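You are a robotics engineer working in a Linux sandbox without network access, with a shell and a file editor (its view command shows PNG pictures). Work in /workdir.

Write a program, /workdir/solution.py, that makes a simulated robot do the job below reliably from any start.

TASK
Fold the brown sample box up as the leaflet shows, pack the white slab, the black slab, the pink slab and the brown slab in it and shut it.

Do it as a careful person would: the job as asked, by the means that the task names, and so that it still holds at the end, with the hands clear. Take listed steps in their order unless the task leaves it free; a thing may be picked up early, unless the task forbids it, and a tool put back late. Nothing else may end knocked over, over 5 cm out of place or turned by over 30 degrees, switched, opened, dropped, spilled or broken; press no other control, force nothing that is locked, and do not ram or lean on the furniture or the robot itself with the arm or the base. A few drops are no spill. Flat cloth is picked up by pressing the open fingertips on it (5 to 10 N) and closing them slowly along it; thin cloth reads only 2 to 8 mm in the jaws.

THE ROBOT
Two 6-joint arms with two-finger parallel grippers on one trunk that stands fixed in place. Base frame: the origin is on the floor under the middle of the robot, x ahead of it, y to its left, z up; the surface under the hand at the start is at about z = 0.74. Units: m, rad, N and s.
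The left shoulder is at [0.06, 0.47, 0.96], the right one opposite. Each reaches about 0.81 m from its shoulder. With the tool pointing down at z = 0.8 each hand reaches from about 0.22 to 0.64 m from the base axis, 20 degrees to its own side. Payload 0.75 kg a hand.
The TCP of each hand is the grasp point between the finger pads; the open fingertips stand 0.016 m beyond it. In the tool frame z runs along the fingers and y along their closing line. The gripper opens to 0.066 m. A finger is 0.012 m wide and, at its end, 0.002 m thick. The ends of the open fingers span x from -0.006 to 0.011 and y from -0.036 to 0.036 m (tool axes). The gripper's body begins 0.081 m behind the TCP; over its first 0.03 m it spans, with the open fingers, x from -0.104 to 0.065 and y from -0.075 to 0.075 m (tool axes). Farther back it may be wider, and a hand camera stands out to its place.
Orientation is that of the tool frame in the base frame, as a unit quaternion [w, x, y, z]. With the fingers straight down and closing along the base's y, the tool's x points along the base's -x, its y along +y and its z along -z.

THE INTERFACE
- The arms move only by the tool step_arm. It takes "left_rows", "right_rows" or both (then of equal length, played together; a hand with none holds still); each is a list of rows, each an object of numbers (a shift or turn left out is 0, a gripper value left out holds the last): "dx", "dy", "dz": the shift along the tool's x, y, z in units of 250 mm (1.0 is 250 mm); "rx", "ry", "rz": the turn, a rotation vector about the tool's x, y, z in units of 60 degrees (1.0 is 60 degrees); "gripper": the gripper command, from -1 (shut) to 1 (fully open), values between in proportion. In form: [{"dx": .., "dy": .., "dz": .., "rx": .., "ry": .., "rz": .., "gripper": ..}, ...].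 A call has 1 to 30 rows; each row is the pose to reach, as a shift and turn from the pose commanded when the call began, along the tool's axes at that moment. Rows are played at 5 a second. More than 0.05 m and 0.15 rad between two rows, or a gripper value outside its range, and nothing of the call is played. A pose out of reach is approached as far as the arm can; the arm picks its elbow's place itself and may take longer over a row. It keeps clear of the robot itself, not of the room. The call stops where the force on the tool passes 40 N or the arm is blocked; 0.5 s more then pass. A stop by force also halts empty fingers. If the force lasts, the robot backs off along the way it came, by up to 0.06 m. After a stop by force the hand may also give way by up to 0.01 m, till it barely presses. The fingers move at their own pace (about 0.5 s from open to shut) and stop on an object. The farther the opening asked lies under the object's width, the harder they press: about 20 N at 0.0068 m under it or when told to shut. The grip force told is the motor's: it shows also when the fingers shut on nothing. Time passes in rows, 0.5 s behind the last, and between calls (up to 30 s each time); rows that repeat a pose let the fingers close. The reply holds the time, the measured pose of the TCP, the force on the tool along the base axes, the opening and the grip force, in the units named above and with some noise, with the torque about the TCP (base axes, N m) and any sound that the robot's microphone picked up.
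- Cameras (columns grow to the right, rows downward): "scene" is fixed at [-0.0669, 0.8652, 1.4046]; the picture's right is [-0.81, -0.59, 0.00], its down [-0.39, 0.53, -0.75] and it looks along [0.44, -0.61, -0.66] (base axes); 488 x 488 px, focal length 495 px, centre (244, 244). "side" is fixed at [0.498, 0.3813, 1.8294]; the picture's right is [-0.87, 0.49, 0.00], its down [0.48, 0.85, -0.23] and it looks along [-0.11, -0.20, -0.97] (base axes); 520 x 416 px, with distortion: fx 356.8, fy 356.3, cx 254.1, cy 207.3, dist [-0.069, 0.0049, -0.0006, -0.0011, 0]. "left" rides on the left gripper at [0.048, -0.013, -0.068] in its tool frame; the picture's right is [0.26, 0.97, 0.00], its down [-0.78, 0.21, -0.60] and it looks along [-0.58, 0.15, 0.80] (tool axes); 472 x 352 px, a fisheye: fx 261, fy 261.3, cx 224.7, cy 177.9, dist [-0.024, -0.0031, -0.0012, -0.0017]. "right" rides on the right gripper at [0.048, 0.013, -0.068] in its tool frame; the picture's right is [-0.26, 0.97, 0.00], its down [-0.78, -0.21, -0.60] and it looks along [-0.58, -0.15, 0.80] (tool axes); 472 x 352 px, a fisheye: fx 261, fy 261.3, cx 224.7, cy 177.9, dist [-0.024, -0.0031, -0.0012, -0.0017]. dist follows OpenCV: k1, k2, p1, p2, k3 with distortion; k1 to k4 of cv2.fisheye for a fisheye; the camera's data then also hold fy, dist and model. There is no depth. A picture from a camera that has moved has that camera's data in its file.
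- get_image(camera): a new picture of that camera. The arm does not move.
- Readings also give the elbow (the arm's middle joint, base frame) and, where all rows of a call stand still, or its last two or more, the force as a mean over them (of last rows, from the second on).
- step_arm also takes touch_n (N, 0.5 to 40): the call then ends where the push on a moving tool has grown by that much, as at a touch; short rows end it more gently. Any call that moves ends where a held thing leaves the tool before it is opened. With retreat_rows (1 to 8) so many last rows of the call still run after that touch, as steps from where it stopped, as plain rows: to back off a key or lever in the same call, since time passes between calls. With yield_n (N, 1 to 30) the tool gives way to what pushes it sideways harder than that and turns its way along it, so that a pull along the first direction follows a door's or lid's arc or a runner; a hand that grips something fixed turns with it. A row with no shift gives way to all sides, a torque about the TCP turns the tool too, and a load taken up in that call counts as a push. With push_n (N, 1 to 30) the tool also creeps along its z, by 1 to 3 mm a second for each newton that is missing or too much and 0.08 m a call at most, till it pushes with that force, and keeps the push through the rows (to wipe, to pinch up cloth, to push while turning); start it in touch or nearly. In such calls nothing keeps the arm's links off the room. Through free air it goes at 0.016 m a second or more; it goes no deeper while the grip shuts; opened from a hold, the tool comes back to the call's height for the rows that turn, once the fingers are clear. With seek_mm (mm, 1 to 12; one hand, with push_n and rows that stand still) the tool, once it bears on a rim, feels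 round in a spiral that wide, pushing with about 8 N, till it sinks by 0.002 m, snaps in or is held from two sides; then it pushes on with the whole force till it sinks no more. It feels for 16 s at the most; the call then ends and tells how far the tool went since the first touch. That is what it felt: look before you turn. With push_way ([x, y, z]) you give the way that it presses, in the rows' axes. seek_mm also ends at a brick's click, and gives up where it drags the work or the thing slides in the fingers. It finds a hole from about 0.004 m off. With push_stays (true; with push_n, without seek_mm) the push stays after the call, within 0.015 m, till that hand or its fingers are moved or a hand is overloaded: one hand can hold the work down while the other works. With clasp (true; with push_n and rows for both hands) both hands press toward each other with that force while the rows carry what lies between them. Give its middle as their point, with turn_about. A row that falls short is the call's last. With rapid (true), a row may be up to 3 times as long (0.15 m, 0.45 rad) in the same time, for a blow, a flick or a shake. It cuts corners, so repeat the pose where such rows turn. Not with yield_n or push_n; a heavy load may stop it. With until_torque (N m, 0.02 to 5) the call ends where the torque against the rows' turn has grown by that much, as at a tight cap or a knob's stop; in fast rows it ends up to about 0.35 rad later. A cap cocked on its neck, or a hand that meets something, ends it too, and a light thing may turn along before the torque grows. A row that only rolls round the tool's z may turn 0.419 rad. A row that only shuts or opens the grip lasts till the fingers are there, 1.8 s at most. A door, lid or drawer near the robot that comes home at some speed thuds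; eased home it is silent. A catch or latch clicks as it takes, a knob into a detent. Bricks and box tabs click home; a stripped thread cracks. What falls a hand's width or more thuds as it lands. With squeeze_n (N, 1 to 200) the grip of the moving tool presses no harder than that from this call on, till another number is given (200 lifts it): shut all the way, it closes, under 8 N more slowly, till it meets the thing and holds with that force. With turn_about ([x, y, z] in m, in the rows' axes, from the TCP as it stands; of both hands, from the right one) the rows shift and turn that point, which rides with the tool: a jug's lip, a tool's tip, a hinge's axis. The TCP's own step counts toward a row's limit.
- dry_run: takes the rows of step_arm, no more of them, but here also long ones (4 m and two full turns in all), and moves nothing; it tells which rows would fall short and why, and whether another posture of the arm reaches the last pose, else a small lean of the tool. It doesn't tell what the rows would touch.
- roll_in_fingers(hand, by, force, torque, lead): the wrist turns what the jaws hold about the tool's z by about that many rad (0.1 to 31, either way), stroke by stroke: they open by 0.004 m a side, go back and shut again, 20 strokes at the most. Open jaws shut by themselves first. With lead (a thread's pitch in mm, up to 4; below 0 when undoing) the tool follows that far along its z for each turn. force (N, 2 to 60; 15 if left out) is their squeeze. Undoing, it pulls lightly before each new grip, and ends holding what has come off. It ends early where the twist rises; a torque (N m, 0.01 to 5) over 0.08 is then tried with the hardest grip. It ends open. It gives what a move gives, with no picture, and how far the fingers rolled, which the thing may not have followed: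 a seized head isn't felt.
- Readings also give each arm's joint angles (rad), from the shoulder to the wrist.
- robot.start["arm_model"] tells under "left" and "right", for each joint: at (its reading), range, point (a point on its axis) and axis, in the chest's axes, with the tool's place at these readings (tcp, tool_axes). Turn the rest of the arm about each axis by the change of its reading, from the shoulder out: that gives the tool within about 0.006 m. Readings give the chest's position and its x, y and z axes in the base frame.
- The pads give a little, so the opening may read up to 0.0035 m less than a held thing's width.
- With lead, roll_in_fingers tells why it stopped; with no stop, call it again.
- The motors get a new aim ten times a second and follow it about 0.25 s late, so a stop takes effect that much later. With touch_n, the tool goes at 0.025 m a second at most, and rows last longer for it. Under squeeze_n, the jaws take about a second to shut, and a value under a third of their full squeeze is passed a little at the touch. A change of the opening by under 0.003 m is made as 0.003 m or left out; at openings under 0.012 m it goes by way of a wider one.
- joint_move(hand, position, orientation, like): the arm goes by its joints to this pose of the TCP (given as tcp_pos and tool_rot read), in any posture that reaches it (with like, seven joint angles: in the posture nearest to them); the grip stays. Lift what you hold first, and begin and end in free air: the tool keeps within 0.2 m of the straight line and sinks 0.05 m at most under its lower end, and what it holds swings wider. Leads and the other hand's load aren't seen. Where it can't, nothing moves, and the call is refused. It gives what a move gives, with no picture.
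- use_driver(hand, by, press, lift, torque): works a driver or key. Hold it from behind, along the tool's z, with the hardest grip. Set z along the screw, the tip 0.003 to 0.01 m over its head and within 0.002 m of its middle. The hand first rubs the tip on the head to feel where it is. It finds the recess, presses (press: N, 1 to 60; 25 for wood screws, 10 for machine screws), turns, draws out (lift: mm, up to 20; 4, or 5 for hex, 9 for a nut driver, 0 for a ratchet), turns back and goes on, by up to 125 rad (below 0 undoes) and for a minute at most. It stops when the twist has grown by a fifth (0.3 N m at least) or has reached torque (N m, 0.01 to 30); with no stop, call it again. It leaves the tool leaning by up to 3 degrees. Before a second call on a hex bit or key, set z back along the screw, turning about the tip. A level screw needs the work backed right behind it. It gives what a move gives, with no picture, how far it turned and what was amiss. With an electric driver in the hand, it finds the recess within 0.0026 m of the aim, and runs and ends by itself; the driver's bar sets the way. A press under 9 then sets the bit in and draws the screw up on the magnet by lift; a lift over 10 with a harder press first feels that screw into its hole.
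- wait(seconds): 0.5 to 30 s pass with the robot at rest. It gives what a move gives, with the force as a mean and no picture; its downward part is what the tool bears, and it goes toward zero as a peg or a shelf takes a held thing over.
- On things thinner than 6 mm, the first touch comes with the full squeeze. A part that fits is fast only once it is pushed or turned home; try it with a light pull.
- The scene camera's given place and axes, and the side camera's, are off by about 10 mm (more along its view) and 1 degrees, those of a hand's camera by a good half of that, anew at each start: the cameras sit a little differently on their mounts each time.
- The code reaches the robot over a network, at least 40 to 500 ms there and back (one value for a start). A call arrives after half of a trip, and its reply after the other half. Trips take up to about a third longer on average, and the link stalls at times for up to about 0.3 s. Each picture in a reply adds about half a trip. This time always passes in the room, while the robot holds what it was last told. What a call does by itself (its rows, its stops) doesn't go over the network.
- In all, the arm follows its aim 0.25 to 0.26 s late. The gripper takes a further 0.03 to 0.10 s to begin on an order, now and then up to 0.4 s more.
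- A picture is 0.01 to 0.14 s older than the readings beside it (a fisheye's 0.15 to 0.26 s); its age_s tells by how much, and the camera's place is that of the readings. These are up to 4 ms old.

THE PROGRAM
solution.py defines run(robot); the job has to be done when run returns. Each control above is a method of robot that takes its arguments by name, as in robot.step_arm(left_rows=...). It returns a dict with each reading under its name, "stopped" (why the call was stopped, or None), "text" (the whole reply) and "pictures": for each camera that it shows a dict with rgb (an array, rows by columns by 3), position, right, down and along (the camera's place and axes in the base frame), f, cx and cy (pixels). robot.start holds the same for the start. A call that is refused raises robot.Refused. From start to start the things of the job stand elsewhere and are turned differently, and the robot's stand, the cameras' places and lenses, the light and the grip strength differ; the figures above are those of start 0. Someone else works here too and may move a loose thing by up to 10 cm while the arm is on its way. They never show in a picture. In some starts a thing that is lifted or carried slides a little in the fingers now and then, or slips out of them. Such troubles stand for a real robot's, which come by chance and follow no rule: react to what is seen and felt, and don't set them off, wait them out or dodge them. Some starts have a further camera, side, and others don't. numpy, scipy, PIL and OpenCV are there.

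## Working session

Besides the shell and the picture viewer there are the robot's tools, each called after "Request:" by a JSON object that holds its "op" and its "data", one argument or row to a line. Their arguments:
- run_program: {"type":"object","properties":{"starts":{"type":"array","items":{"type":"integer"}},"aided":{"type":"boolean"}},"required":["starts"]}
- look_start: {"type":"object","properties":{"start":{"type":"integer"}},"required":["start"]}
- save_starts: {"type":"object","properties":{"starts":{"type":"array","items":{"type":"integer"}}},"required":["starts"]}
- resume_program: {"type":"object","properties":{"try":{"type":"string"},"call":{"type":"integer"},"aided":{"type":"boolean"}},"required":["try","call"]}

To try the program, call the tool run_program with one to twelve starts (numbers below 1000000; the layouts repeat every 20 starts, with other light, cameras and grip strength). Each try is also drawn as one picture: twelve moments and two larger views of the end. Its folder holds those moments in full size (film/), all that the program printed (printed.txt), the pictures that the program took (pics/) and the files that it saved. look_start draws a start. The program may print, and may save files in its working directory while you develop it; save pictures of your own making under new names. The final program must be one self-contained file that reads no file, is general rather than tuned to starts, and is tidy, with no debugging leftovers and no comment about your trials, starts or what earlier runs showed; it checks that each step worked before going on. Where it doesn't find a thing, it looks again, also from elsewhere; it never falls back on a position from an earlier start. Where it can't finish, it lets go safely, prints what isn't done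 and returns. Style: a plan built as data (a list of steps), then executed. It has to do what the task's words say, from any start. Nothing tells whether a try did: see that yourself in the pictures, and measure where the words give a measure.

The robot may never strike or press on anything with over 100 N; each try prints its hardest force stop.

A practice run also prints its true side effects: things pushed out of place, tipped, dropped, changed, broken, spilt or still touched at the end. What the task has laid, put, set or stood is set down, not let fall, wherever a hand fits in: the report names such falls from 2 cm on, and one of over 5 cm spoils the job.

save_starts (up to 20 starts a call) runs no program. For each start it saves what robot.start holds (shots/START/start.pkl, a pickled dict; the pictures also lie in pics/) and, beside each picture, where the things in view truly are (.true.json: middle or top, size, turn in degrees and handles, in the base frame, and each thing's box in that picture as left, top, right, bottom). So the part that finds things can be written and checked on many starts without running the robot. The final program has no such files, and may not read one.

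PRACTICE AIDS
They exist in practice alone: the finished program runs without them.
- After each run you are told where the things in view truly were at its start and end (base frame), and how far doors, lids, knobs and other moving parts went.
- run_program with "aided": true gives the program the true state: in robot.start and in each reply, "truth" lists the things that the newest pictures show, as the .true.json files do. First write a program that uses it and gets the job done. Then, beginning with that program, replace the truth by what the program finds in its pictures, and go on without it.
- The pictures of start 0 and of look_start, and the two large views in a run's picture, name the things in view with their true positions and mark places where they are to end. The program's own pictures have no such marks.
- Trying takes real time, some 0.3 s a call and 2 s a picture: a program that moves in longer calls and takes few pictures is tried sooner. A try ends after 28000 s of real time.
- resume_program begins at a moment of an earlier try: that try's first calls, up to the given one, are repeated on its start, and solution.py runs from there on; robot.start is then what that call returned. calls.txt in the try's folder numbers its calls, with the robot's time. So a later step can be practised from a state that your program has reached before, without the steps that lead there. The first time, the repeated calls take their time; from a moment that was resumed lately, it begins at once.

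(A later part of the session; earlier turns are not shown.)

```bash
cd /workdir/dev; cat kin.py motion.py
```

```text
import math
import re
from collections import namedtuple
from types import SimpleNamespace

import cv2
import numpy as np
from scipy.ndimage import gaussian_filter1d, minimum_filter1d
from scipy.optimize import least_squares
from scipy.spatial.transform import Rotation

SHOULDER = {"left": np.array([0.06, 0.47, 0.96]), "right": np.array([0.06, -0.47, 0.96])}
UPPER, FORE, HAND, CRANK = 0.3059, 0.300, 0.1997, 0.1959
LIMITS = np.array([[-3.05, 3.05], [-1.81, 1.22], [0.04, 3.10], [-3.05, 3.05], [-1.83, 2.19], [-3.05, 3.05]])
EX, EY, EZ = np.eye(3)


def rot(v):
    return Rotation.from_rotvec(v).as_matrix()


def rotvec(R):
    return Rotation.from_matrix(R).as_rotvec()


def Rx(a):
    c, s = math.cos(a), math.sin(a)
    return np.array([[1, 0, 0], [0, c, -s], [0, s, c]])


def Ry(a):
    c, s = math.cos(a), math.sin(a)
    return np.array([[c, 0, s], [0, 1, 0], [-s, 0, c]])


def Rz(a):
    c, s = math.cos(a), math.sin(a)
    return np.array([[c, -s, 0], [s, c, 0], [0, 0, 1]])


def chain(hand, q):
    """TCP place, tool axes, and the joints' points and axes; q: six angles in the arm's own signs."""
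    R1 = Rz(q[0])
    p0 = SHOULDER[hand]
    elbow = p0 + R1 @ Ry(q[1] + CRANK)[:, 2] * UPPER
    R3 = R1 @ Ry(q[1] + q[2])
    wrist = elbow + R3[:, 2] * FORE
    R4 = R3 @ Rz(q[3])
    R6 = R4 @ Ry(q[4]) @ Rz(q[5])
    points = np.array([p0, p0, elbow, wrist, wrist, wrist])
    axes = np.array([EZ, R1[:, 1], R1[:, 1], R3[:, 2], R4[:, 1], R6[:, 2]])
    return wrist + R6[:, 2] * HAND, R6, points, axes


def fk(hand, q):
    return chain(hand, q)[:2]


def jacobian(hand, q):
    p, _, points, axes = chain(hand, q)
    return np.vstack([np.cross(axes, p - points).T, axes.T])


def ik(hand, p, R, near=None):
    """Elbow-up joint angles for a pose, the wrist as near to `near` as can be; None if out of reach."""
    w = p - R[:, 2] * HAND - SHOULDER[hand]
    d = np.linalg.norm(w)
    if d > UPPER + FORE - 0.001:
        return None
    q0 = math.atan2(w[1], w[0])
    lean = math.atan2(math.hypot(w[0], w[1]), w[2])
    q1 = lean - math.acos((UPPER ** 2 + d * d - FORE ** 2) / (2 * UPPER * d)) - CRANK
    q2 = math.pi - math.acos((UPPER ** 2 + FORE ** 2 - d * d) / (2 * UPPER * FORE)) + CRANK
    M = (Rz(q0) @ Ry(q1 + q2)).T @ R
    q4 = math.atan2(math.hypot(M[0, 2], M[1, 2]), M[2, 2])
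    q3, q5 = math.atan2(M[1, 2], M[0, 2]), math.atan2(M[2, 1], -M[2, 0])
    near = np.zeros(6) if near is None else near
    options = []
    for a, b, c in ((q3, q4, q5), (q3 + math.pi, -q4, q5 + math.pi)):
        a, c = (a + math.pi) % (2 * math.pi) - math.pi, (c + math.pi) % (2 * math.pi) - math.pi
        q = np.array([q0, q1, q2, a, b, c])
        if np.all(q >= LIMITS[:, 0]) and np.all(q <= LIMITS[:, 1]):
            options.append(q)
    return min(options, key=lambda q: np.sum((q - near)[3:] ** 2), default=None)


SIGNS = {"left": np.array([-1, 1, 1, -1, 1, -1]), "right": np.array([1, 1, 1, 1, 1, 1])}


def joints_of(reply, hand):
    return np.delete(np.array(reply[hand + "_joint angles"], float), 2) * SIGNS[hand]


def pose_of(reply, hand):
    w, x, y, z = reply[hand + "_tool_rot"]
    return np.array(reply[hand + "_tcp_pos"], float), Rotation.from_quat([x, y, z, w]).as_matrix()


# ---------------------------------------------------------------- moving

TIP, TIP_X, OPEN = 0.016, 0.0027, 0.066
HANDS = ("left", "right")
SAG = np.array([0.0005, -0.019, -0.006, 0.0, 0.0, 0.0])
FRICTION = np.array([0.003, 0.0165, 0.0085, 0.0033, 0.0045, 0.0038])
STIFFNESS = np.array([80.0, 180.0, 330.0, 20.0, 50.0, 20.0])
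ROW_KEYS = ("dx", "dy", "dz", "rx", "ry", "rz")
NONE = np.zeros(3)

Pose = namedtuple("Pose", "p R gap push", defaults=(NONE,))
Row = namedtuple("Row", "q gap push side command")


class Failed(Exception):
    """A step could not be done."""


def unit(v):
    return np.asarray(v, float) / np.linalg.norm(v)


def between(a, b, step, turn):
    """Poses from a to b, without a."""
    w = rotvec(b.R @ a.R.T)
    n = max(1, math.ceil(max(np.linalg.norm(b.p - a.p) / step, np.linalg.norm(w) / turn,
                             np.linalg.norm(b.push - a.push) / 5) - 1e-6))
    return [Pose(a.p + (b.p - a.p) * s, rot(w * s) @ a.R, a.gap + (b.gap - a.gap) * s, a.push + (b.push - a.push) * s)
            for s in np.arange(1, n + 1) / n]


class Arm:
    """One arm's aim, and the command that makes its soft joints come to rest on that aim."""

    def __init__(self, hand, reply, world):
        self.hand, self.world = hand, world
        self.read(reply)
        self.side, self.bias = np.zeros(6), np.zeros(6)
        self.grip, self.fix = self.gap, (np.eye(3), NONE)
        self.resync()

    def read(self, reply):
        self.q = joints_of(reply, self.hand)
        self.gap = reply[self.hand + "_finger_gap"]
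        self.force = np.array(reply[self.hand + "_wrist_force"])

    def resync(self):
        """In free air: takes the command to be the one that explains the readings."""
        self.aim_q, self.push, self.lost = self.q.copy(), NONE, False
        self.command = fk(self.hand, self.q + SAG + FRICTION * self.side + self.bias)

    def pose_at(self, q, gap, push=NONE):
        error = self.world.x[self.hand]
        p, R = fk(self.hand, q + error[:6])
        return Pose(self.fix[0] @ (p + error[6:]) + self.fix[1], self.fix[0] @ R, gap, push)

    @property
    def now(self):
        return self.pose_at(self.q, self.gap)

    @property
    def aim(self):
        return self.pose_at(self.aim_q, self.grip, self.push)

    def solve(self, pose, near):
        error = self.world.x[self.hand]
        q = ik(self.hand, self.fix[0].T @ (pose.p - self.fix[1]) - error[6:], self.fix[0].T @ pose.R, near)
        if q is None:
            raise Failed("the %s hand cannot reach %s" % (self.hand, pose.p.round(3)))
        return q - error[:6]

    def bend(self, pose, q):
        """The joints nearest to the pose with the forearm's roll as it is in q."""
        q, free = q.copy(), [0, 1, 2, 4, 5]
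        for _ in range(8):
            here = self.pose_at(q, pose.gap)
            weight = np.array([100.0] * 3 + [1.0] * 3)
            miss = np.r_[pose.p - here.p, rotvec(pose.R @ here.R.T)] * weight
            q[free] += np.linalg.lstsq(jacobian(self.hand, q)[:, free] * weight[:, None], miss, rcond=None)[0]
        return q

    def follow(self, poses):
        """The joints along the poses; where the wrist comes straight, it passes through instead of whirling."""
        qs = [self.aim_q]
        for pose in poses:
            qs.append(self.solve(pose, qs[-1]))
        bends = np.array([q[4] for q in qs])
        if np.abs(bends).min() > 0.2 and bends[0] * bends[-1] > 0:
            return qs[1:]
        end = self.solve(poses[-1], self.aim_q)
        roll = (end[3] - self.aim_q[3]) * np.clip(abs(end[4]) / 0.1 - 1, 0, 1)
        share = np.cumsum([np.linalg.norm(a[:3] - b[:3]) + 1e-6 for a, b in zip(qs, qs[1:])])
        qs = [self.aim_q]
        for pose, s in zip(poses, share / share[-1]):
            qs.append(self.bend(pose, np.r_[qs[-1][:3], self.aim_q[3] + roll * s, qs[-1][4:]]))
        return qs[1:]

    def plan(self, path, step, turn, by_joints):
        """The rows along the path: straight between its poses, or straight in the joints."""
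        rows = [Row(self.aim_q, self.grip, self.push, self.side, self.command)]
        if not by_joints:
            path = [pose for a, b in zip([self.aim] + path, path) for pose in between(a, b, step, turn)]
        for pose, q in zip(path, [self.solve(pose, np.zeros(6)) for pose in path] if by_joints else self.follow(path)):
            old = rows[-1]
            count = math.ceil(max(np.abs(q - old.q).max() / (0.1 if by_joints else 0.2), 0.5))
            while True:
                new = [old]
                for s in np.arange(1, count + 1) / count:
                    new.append(self.row(new[-1], *(a + (b - a) * s for a, b in zip(old, (q, pose.gap, pose.push)))))
                if all(np.linalg.norm(a.command[0] - b.command[0]) < 0.047
                       and np.linalg.norm(rotvec(a.command[1] @ b.command[1].T)) < 0.14
                       for a, b in zip(new, new[1:])) or count > 200:
                    break
                count += 1
            rows += new[1:]
        return rows[1:]

    def row(self, last, q, gap, push):
        side = np.clip(last.side + (q - last.q) / 0.002, -1, 1)
        load = jacobian(self.hand, q).T @ np.r_[push, np.cross(fk(self.hand, q)[1][:, 2] * TIP, push)]
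        return Row(q, gap, push, side, fk(self.hand, q + SAG + FRICTION * side + self.bias + load / STIFFNESS))


class Body:
    """Moves both arms along paths of poses."""

    def __init__(self, robot, world):
        self.robot, self.reply = robot, robot.start
        self.arms = {hand: Arm(hand, robot.start, world) for hand in HANDS}

    def take(self, reply):
        self.reply = reply
        for arm in self.arms.values():
            arm.read(reply)

    def play(self, hand, path, step=0.025, turn=0.11, by_joints=False, **options):
        """Follows the path; returns why the robot stopped or fell short, or None."""
        arm = self.arms[hand]
        plan = arm.plan(path, step, turn, by_joints)
        for first in range(0, len(plan), 30):
            part, (p0, R0) = plan[first:first + 30], arm.command
            rows = [dict(zip(ROW_KEYS, np.r_[R0.T @ (p - p0) / 0.25, rotvec(R0.T @ R) / math.radians(60)].tolist()),
                         gripper=float(np.clip(2 * gap / OPEN - 1, -1, 1))) for _, gap, _, _, (p, R) in part]
            self.take(self.robot.step_arm(**{hand + "_rows": rows}, **options))
            short = re.search(r"out of reach.*", self.reply["text"])
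            stopped = self.reply["stopped"] or (short and short.group(0))
            found = re.search(r"row (\d+)", self.reply["stopped"] or "")
            arm.aim_q, arm.grip, arm.push, arm.side, arm.command = part[
                min(int(found.group(1)), len(part)) - 1 if found else -1]
            if stopped:
                arm.resync()
                arm.lost = True
                return stopped
        return None

    def trim(self, hand, gain=0.8):
        """In free air: learns what is left between aim and reading."""
        arm = self.arms[hand]
        if arm.lost:
            arm.resync()
        arm.bias = arm.bias + gain * np.clip(arm.aim_q - arm.q, -0.04, 0.04) * (np.abs(arm.side) > 0.9)
```

```bash
cd /workdir/dev; cat vision.py
```

```text
# ---------------------------------------------------------------- the blank

TABLE, CARD = 0.740, 0.003


def both(half):
    return half + [(-x, y) for x, y in half[::-1]]


def build_panels():
    """name: (parent, a point of its crease, the way out from the crease, outline), all in the flat blank."""
    panels = {
        "base": (None, (0, 0), (0, 1), both([(.0915, -.0965), (.0915, .0965)])),
        "front": ("base", (0, -.0965), (0, -1), both([(.0915, -.148), (.0915, -.0965)])),
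        "rim": ("front", (0, -.148), (0, -1), both([(.088, -.155), (.088, -.148)])),
        "inner": ("rim", (0, -.155), (0, -1), both([(.085, -.2035), (.0865, -.155)])),
        "back": ("base", (0, .0965), (0, 1), both([(.088, .0965), (.088, .147)])),
        "lid": ("back", (0, .147), (0, 1), both([(.0868, .147), (.0868, .3295)])),
        "flap": ("lid", (0, .3295), (0, 1), both([(.082, .3295), (.070, .373)])),
    }
    for mark, s in (("+", 1), ("-", -1)):
        def mine(outline, t=1):
            return [(s * x, t * y) for x, y in outline][::s * t]
        panels["side" + mark] = ("base", (s * .0915, 0), (s, 0),
                                 mine([(.0915, -.0933), (.1418, -.0933), (.1418, .0933), (.0915, .0933)]))
        for name, t in (("front ear", -1), ("back ear", 1)):
            panels[name + mark] = ("side" + mark, (s * .117, t * .0933), (0, t),
                                   mine([(.095, .0933), (.140, .0933), (.140, .135), (.130, .152), (.095, .152)], t))
        panels["wing" + mark] = ("lid", (s * .0868, .24), (s, 0),
                                 mine([(.0868, .153), (.106, .162), (.120, .178), (.130, .200), (.130, .3075),
                                       (.0868, .3245)]))
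    return panels


PANELS = build_panels()
NAMES = list(PANELS)
CREASES = NAMES[1:]


def flat(xy):
    return np.array([xy[0], xy[1], 0.0])


def fold(place, angles):
    """For each panel (R, t) that takes a point of the flat blank's middle plane to where it is now."""
    frames = {"base": (Rz(place[2]), np.array([place[0], place[1], TABLE + CARD / 2]))}
    for name in CREASES:
        parent, point, out, _ = PANELS[name]
        turn = Rx(angles[name] * out[1]) if out[1] else Ry(-angles[name] * out[0])
        R, t = frames[parent]
        frames[name] = (R @ turn, t + R @ (flat(point) - turn @ flat(point)))
    return frames


def edge_marks(spacing=0.007):
    """Points along all cuts and creases: place, direction, panel, and whether it is on a crease."""
    def on_crease(name, a, b):
        _, point, out, _ = PANELS[name]
        return all(abs(np.dot(np.subtract(c, point), out)) < 1e-4 for c in (a, b))

    marks = []
    for index, (name, (parent, _, _, outline)) in enumerate(PANELS.items()):
        for a, b in zip(outline, outline[1:] + outline[:1]):
            if any(PANELS[child][0] == name and on_crease(child, a, b) for child in CREASES):
                continue
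            count = int(math.dist(a, b) / spacing)
            for i in range(count):
                marks.append((flat(a) + (flat(b) - flat(a)) * (i + 0.5) / count, unit(flat(b) - flat(a)), index,
                              parent is not None and on_crease(name, a, b)))
    return [np.array(column) for column in zip(*marks)]


MARK, MARK_ALONG, MARK_PANEL, MARK_CREASE = edge_marks()


def carry(frames, points, directions=False):
    R, t = (np.array(part)[MARK_PANEL] for part in zip(*(frames[name] for name in NAMES)))
    return np.einsum("nij,nj->ni", R, points) + (0 if directions else t)


def first_hit(frames, eye, points):
    """How far along the way from the eye to each point (1 at the point) a panel comes first."""
    nearest = np.full(len(points), np.inf)
    for name, (R, t) in frames.items():
        start, way = (eye - t) @ R, (points - eye) @ R
        share = -start[2] / np.where(np.abs(way[:, 2]) < 1e-9, 1e-9, way[:, 2])
        spot = start[:2] + way[:, :2] * share[:, None]
        corners = np.array(PANELS[name][3])
        side, off = np.roll(corners, -1, 0) - corners, spot[:, None] - corners
        inside = np.all(side[:, 0] * off[..., 1] - side[:, 1] * off[..., 0] >= 0, axis=1) & (share > 0)
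        nearest = np.where(inside, np.minimum(nearest, share), nearest)
    return nearest


# ---------------------------------------------------------------- pictures

def sample(image, uv):
    flat_uv = uv.reshape(len(uv), -1, 2).astype(np.float32)
    return cv2.remap(image, flat_uv[..., 0], flat_uv[..., 1], cv2.INTER_LINEAR).reshape(uv.shape[:-1])


def normals(along, outward):
    n = np.stack([along[:, 1], -along[:, 0]], 1) / (np.linalg.norm(along, axis=1)[:, None] + 1e-9)
    return n * np.where(np.sum(n * outward, 1) < 0, -1, 1)[:, None]


class View:
    """A picture with its lens, the joint readings of its arm, and the features that tell card from wood."""

    def __init__(self, name, picture, joints=None):
        self.name, self.lens, self.joints = name, picture, joints
        u, _, vt = np.linalg.svd(np.array([picture["right"], picture["down"], picture["along"]], float).T)
        self.told = (np.array(picture["position"], float), u @ vt)
        self.wobble = np.zeros(6)
        self.rgb = cv2.GaussianBlur(picture["rgb"].astype(np.float32), (0, 0), 0.7)
        self.log = np.log(self.rgb + 4)
        self.red = self.log @ np.float32([1, -1.3, 0.3])
        self.light = self.log.mean(2)
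        warmth = cv2.GaussianBlur(self.log[..., 0] - self.log[..., 2], (0, 0), 1)
        self.warm = (warmth > 0.45 * np.percentile(warmth, 75)).astype(np.float32)

    def pixels(self, q):
        """Where points given in the camera's own axes show."""
        lens, (x, y, z) = self.lens, np.moveaxis(q, -1, 0)
        if lens.get("model") == "fisheye":
            r = np.hypot(x, y) + 1e-12
            angle = np.arctan2(r, z)
            gain = angle * np.polyval(np.r_[1, lens["dist"][:4]][::-1], np.minimum(angle, 1.3) ** 2) / r
            u, v = x * gain, y * gain
        else:
            u, v = x / np.maximum(z, 0.01), y / np.maximum(z, 0.01)
            if lens.get("dist") is not None:
                k1, k2, p1, p2, k3 = lens["dist"]
                r2 = np.minimum(u * u + v * v, 2)
                gain = 1 + r2 * (k1 + r2 * (k2 + r2 * k3))
                u, v = (u * gain + 2 * p1 * u * v + p2 * (r2 + 2 * u * u),
                        v * gain + p1 * (r2 + 2 * v * v) + 2 * p2 * u * v)
        return np.stack([lens["f"] * u + lens["cx"], lens.get("fy", lens["f"]) * v + lens["cy"]], -1)

    def project(self, camera, points):
        return self.pixels((points - camera[0]) @ camera[1])


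def finger_outline():
    """Points, directions and outward ways of the open fingers' outline, in the tool's axes."""
    rows = []
    for s in (-1, 1):
        rows += [([x, s * .033, TIP], [1, 0, 0], [0, -s, 0]) for x in (.0003, .0027, .0052)]
        for d in np.arange(.003, .036, .003):
            rows.append(([-.0021 - .31 * d, s * (.033 + .07 * d), TIP - d], [-.31, s * .07, -1], [-1, -s, 0]))
            rows.append(([.0076 + .235 * d, s * (.0356 + .325 * d), TIP - d], [.235, s * .325, -1], [1, 0, 0]))
    return [np.array(column, float) for column in zip(*rows)]


def find_mount(view, told):
    """The hand camera's place in the tool's axes, from the open fingers in its picture, and how well it fits."""
    points, along, outward = finger_outline()
    image, (place, axes) = view.rgb[..., 0].copy(), told
    uv = view.project(told, points)
    n = normals(view.project(told, points + along * .001) - uv, view.project(told, points + outward * .001) - uv)
    steps = np.arange(-.0165, .0166, .0015)
    shifts = np.array(np.meshgrid(steps, steps, steps * 1.3)).reshape(3, -1).T
    uv = view.project(told, points[None] - shifts[:, None])
    place = place + shifts[np.clip(sample(image, uv + 3 * n) - sample(image, uv - 3 * n), -20, 40).sum(1).argmax()]
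    for reach in (5, 3, 2):
        uv, d = view.project((place, axes), points), np.arange(-reach - 4, reach + 4.1, .25)
        rise = gaussian_filter1d(sample(image, uv[:, None] + d[:, None] * n[:, None]), 3, axis=1, order=1)[:, 16:-16]
        found, weight = uv + d[16:-16][rise.argmax(1)][:, None] * n, np.clip(rise.max(1) / 2 - .3, 0, 1)
        fit = least_squares(lambda t: np.sum((view.project((t, axes), points) - found) * n, 1) * weight, place,
                            loss="soft_l1", f_scale=0.5, x_scale=0.01)
        place = fit.x
    return place, float(np.mean(weight * (np.abs(fit.fun) < 1)))


ARM_SPREAD = np.array([.035, .015, .015, .045, .035, .04, .008, .008, .005])
LENS_SPREAD = np.array([.015] * 3 + [.015] * 3)
WOBBLE = {True: np.array([.0012] * 3 + [.006] * 3), False: np.array([.0005] * 3 + [.0005] * 3)}


class World:
    """What is known: the errors of arms and fixed cameras, the box's place, and the angle of each crease."""

    def __init__(self):
        self.x = {"box": np.zeros(3), "left": np.zeros(9), "right": np.zeros(9), "scene": np.zeros(6),
                  "side": np.zeros(6), **{name: np.zeros(1) for name in CREASES}}
        self.mount = {}

    def frames(self, x=None):
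        x = x or self.x
        return fold(x["box"], {name: float(x[name][0]) for name in CREASES})

    def camera(self, view, x=None, wobble=None):
        error = (x or self.x)[view.name]
        if view.name in HANDS:
            p, R = fk(view.name, view.joints + error[:6])
            t, R = p + error[6:] + R @ self.mount[view.name][0], R @ self.mount[view.name][1]
        else:
            t, R = view.told[0] + error[:3], rot(error[3:]) @ view.told[1]
        wobble = view.wobble if wobble is None else wobble
        return t + wobble[:3], rot(wobble[3:]) @ R

    def edges(self, view, x=None):
        """The model's edges as the view should show them: points in the blank, pixels, and their kind."""
        frames, camera = self.frames(x), self.camera(view, x)
        middle, along = carry(frames, MARK), carry(frames, MARK_ALONG, True)
        face = carry(frames, np.tile(EZ, (len(MARK), 1)), True)
        out, sight = np.cross(along, face), middle - camera[0]
        far = np.linalg.norm(sight, axis=1)
        across = np.cross(along, sight)
        across *= (np.sign(np.sum(across * out, 1)) / np.linalg.norm(across, axis=1))[:, None]
        lift = np.where(MARK_CREASE, -np.sign(np.sum(face * sight, 1)), np.sign(np.sum(face * across, 1)))
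        points = middle + face * (lift * CARD / 2)[:, None]
        seen = first_hit(frames, camera[0], middle) * far > far - 0.005
        beyond, before = (first_hit(frames, camera[0], points + s * across * 0.005) for s in (1, -1))
        free = np.isinf(beyond) != np.isinf(before)
        across = np.where((free & np.isinf(before))[:, None], -across, across)
        bent = np.array([0] + [abs((x or self.x)[name][0]) for name in CREASES])[MARK_PANEL] > 0.35
        kind = np.where(free, OUTLINE, np.where(MARK_CREASE & ~bent, CREASE, STEP))
        slit = ~free & ~MARK_CREASE & (np.abs(np.minimum(beyond, 9) - np.minimum(before, 8)) * far < 0.012)
        uv = view.project(camera, points)
        run = view.project(camera, points + along * .003) - view.project(camera, points - along * .003)
        n = normals(run, view.project(camera, points + across * .002) - uv)
        inside = np.all((uv > 3) & (uv < np.array(view.red.shape[::-1]) - 4), axis=1)
        return SimpleNamespace(use=seen & ~slit & inside, local=MARK + EZ * (lift * CARD / 2)[:, None], points=points,
                               across=across, uv=uv, run=run, n=n, kind=kind)

    @staticmethod
    def responses(view, edges, reach):
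        """How much each place across each edge looks like that edge."""
        d = np.arange(-reach - 4, reach + 4.1, 0.5)
        line = edges.uv[:, None] + d[:, None] * edges.n[:, None]
        run = edges.run * np.maximum(1, 4 / (np.linalg.norm(edges.run, axis=1) + 1e-6))[:, None]

        def profile(image):
            return sum(sample(image, line + a * run[:, None]) for a in (-.6, -.3, 0, .3, .6)) / 5

        light, kind = profile(view.light), edges.kind[:, None]
        outline = -gaussian_filter1d(profile(view.red), 3, axis=1, order=1) / 0.0035
        crease = gaussian_filter1d(light, 3, axis=1, order=2) / 0.003
        step = np.abs(gaussian_filter1d(light, 2.5, axis=1, order=1)) / 0.015
        answer = np.where(kind == OUTLINE, outline, np.where(kind == CREASE, crease, step))
        clear = minimum_filter1d(profile(view.warm), 15, axis=1) > 0.95
        return d[8:-8], (answer * clear * edges.use[:, None])[:, 8:-8], clear[:, 8:-8]

    def match(self, view, reach):
        edges = self.edges(view)
        d, answer, clear = self.responses(view, edges, reach)
        best = np.argmax(np.minimum(answer, 1.5 + 0.1 * answer) * np.exp(-0.5 * (d / reach) ** 2), 1)
        edges.weight = np.clip(answer[np.arange(len(best)), best] - 0.3, 0, 1) * (
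            (edges.kind == OUTLINE) | (reach <= 6))
        edges.found, edges.clear = edges.uv + d[best][:, None] * edges.n, clear[:, len(d) // 2] & edges.use
        return edges

    def misses(self, view, edges, x=None, wobble=None):
        uv = view.project(self.camera(view, x, wobble), carry(self.frames(x), edges.local))
        return np.sum((uv - edges.found) * edges.n, 1)

    def fit(self, views, priors, reaches=(12, 8, 5, 3, 2)):
        """Fits the named unknowns (name: (mean, spread)) to the edges; returns the share of edges that agree."""
        slots = [(name, i) for name in priors for i in range(len(self.x[name]))]
        mean = np.concatenate([np.broadcast_to(m, len(self.x[name])) for name, (m, _) in priors.items()])
        firm = np.concatenate([np.broadcast_to(s, len(self.x[name])) for name, (_, s) in priors.items()]) ** -2.0
        for reach in reaches:
            matches = [self.match(view, reach) for view in views]
            for _ in range(2):
                size = len(slots) + 6 * len(views)
                H, g = np.zeros((size, size)), np.zeros(size)
                for k, (view, edges) in enumerate(zip(views, matches)):
                    miss = self.misses(view, edges)
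                    J = np.zeros((len(miss), size))
                    for j, (name, i) in enumerate(slots):
                        if name == view.name or name == "box" or name in CREASES:
                            x = dict(self.x, **{name: self.x[name] + 1e-5 * np.eye(len(self.x[name]))[i]})
                            J[:, j] = (self.misses(view, edges, x) - miss) / 1e-5
                    for i in range(6):
                        J[:, len(slots) + 6 * k + i] = (self.misses(
                            view, edges, wobble=view.wobble + 1e-5 * np.eye(6)[i]) - miss) / 1e-5
                    weight = edges.weight / (1 + (miss / max(1, reach / 3)) ** 2) / max(1, reach / 4)
                    H += J.T @ (J * weight[:, None])
                    g += J.T @ (weight * miss)
                hold = np.concatenate([firm] + [WOBBLE[view.name in HANDS] ** -2.0 for view in views])
                off = np.concatenate([np.concatenate([self.x[name] for name in priors]) - mean]
                                     + [view.wobble for view in views])
                move = -np.linalg.solve(H + np.diag(hold), g + hold * off)
                for j, (name, i) in enumerate(slots):
                    self.x[name] = self.x[name] + move[j] * np.eye(len(self.x[name]))[i]
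                for k, view in enumerate(views):
                    view.wobble = view.wobble + move[len(slots) + 6 * k:][:6]
        good = sum(np.sum((e.weight > 0.2) & (np.abs(self.misses(v, e)) < 1.5)) for v, e in zip(views, matches))
        return good / max(30, sum(np.sum(e.clear) for e in matches))

    def sweep(self, views, places, width=0.008):
        """How well the box's outline, as it is folded now, fits each of the places (x, y, turn)."""
        total, here = np.zeros(len(places)), self.x["box"]
        for view in views:
            edges, camera = self.edges(view), self.camera(view)
            pick = np.flatnonzero((edges.kind == OUTLINE) & (edges.use | (view.name not in HANDS)))[::2]
            if not len(pick):
                continue
            blur = width * view.lens["f"] / np.linalg.norm(camera[0] - [here[0], here[1], TABLE]) / 2
            warm = cv2.GaussianBlur(view.warm, (0, 0), blur)
            red = cv2.GaussianBlur(view.red * view.warm, (0, 0), blur) / (warm + 1e-3)
            pairs = np.concatenate([edges.points[pick] + s * width * edges.across[pick] for s in (-1, 1)])
            pairs = pairs - flat(here)
            for turn in np.unique(places[:, 2]):
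                rows = np.flatnonzero(places[:, 2] == turn)
                uv = view.project(camera, (pairs @ Rz(turn - here[2]).T)[None] + (places[rows] * [1, 1, 0])[:, None])
                (a, b), (wa, wb) = np.split(sample(red, uv), 2, 1), np.split(sample(warm, uv) > 0.7, 2, 1)
                total[rows] += np.sum(np.clip((a - b) / 0.03, -1, 1) * wa * wb - 0.1 * ~wa, 1)
        return total

    def search(self, views, middle, span, turn_span, step=0.008, turn_step=0.05):
        shifts = np.arange(-span, span + 1e-6, step)
        places = middle + np.array(np.meshgrid(shifts, shifts, np.arange(-turn_span, turn_span + 1e-6, turn_step))
                                   ).reshape(3, -1).T
        self.x["box"] = np.array(middle, float)
        scores = self.sweep(views, places, step)
        self.x["box"] = places[scores.argmax()]
        return scores.max()


OUTLINE, CREASE, STEP = range(3)
```

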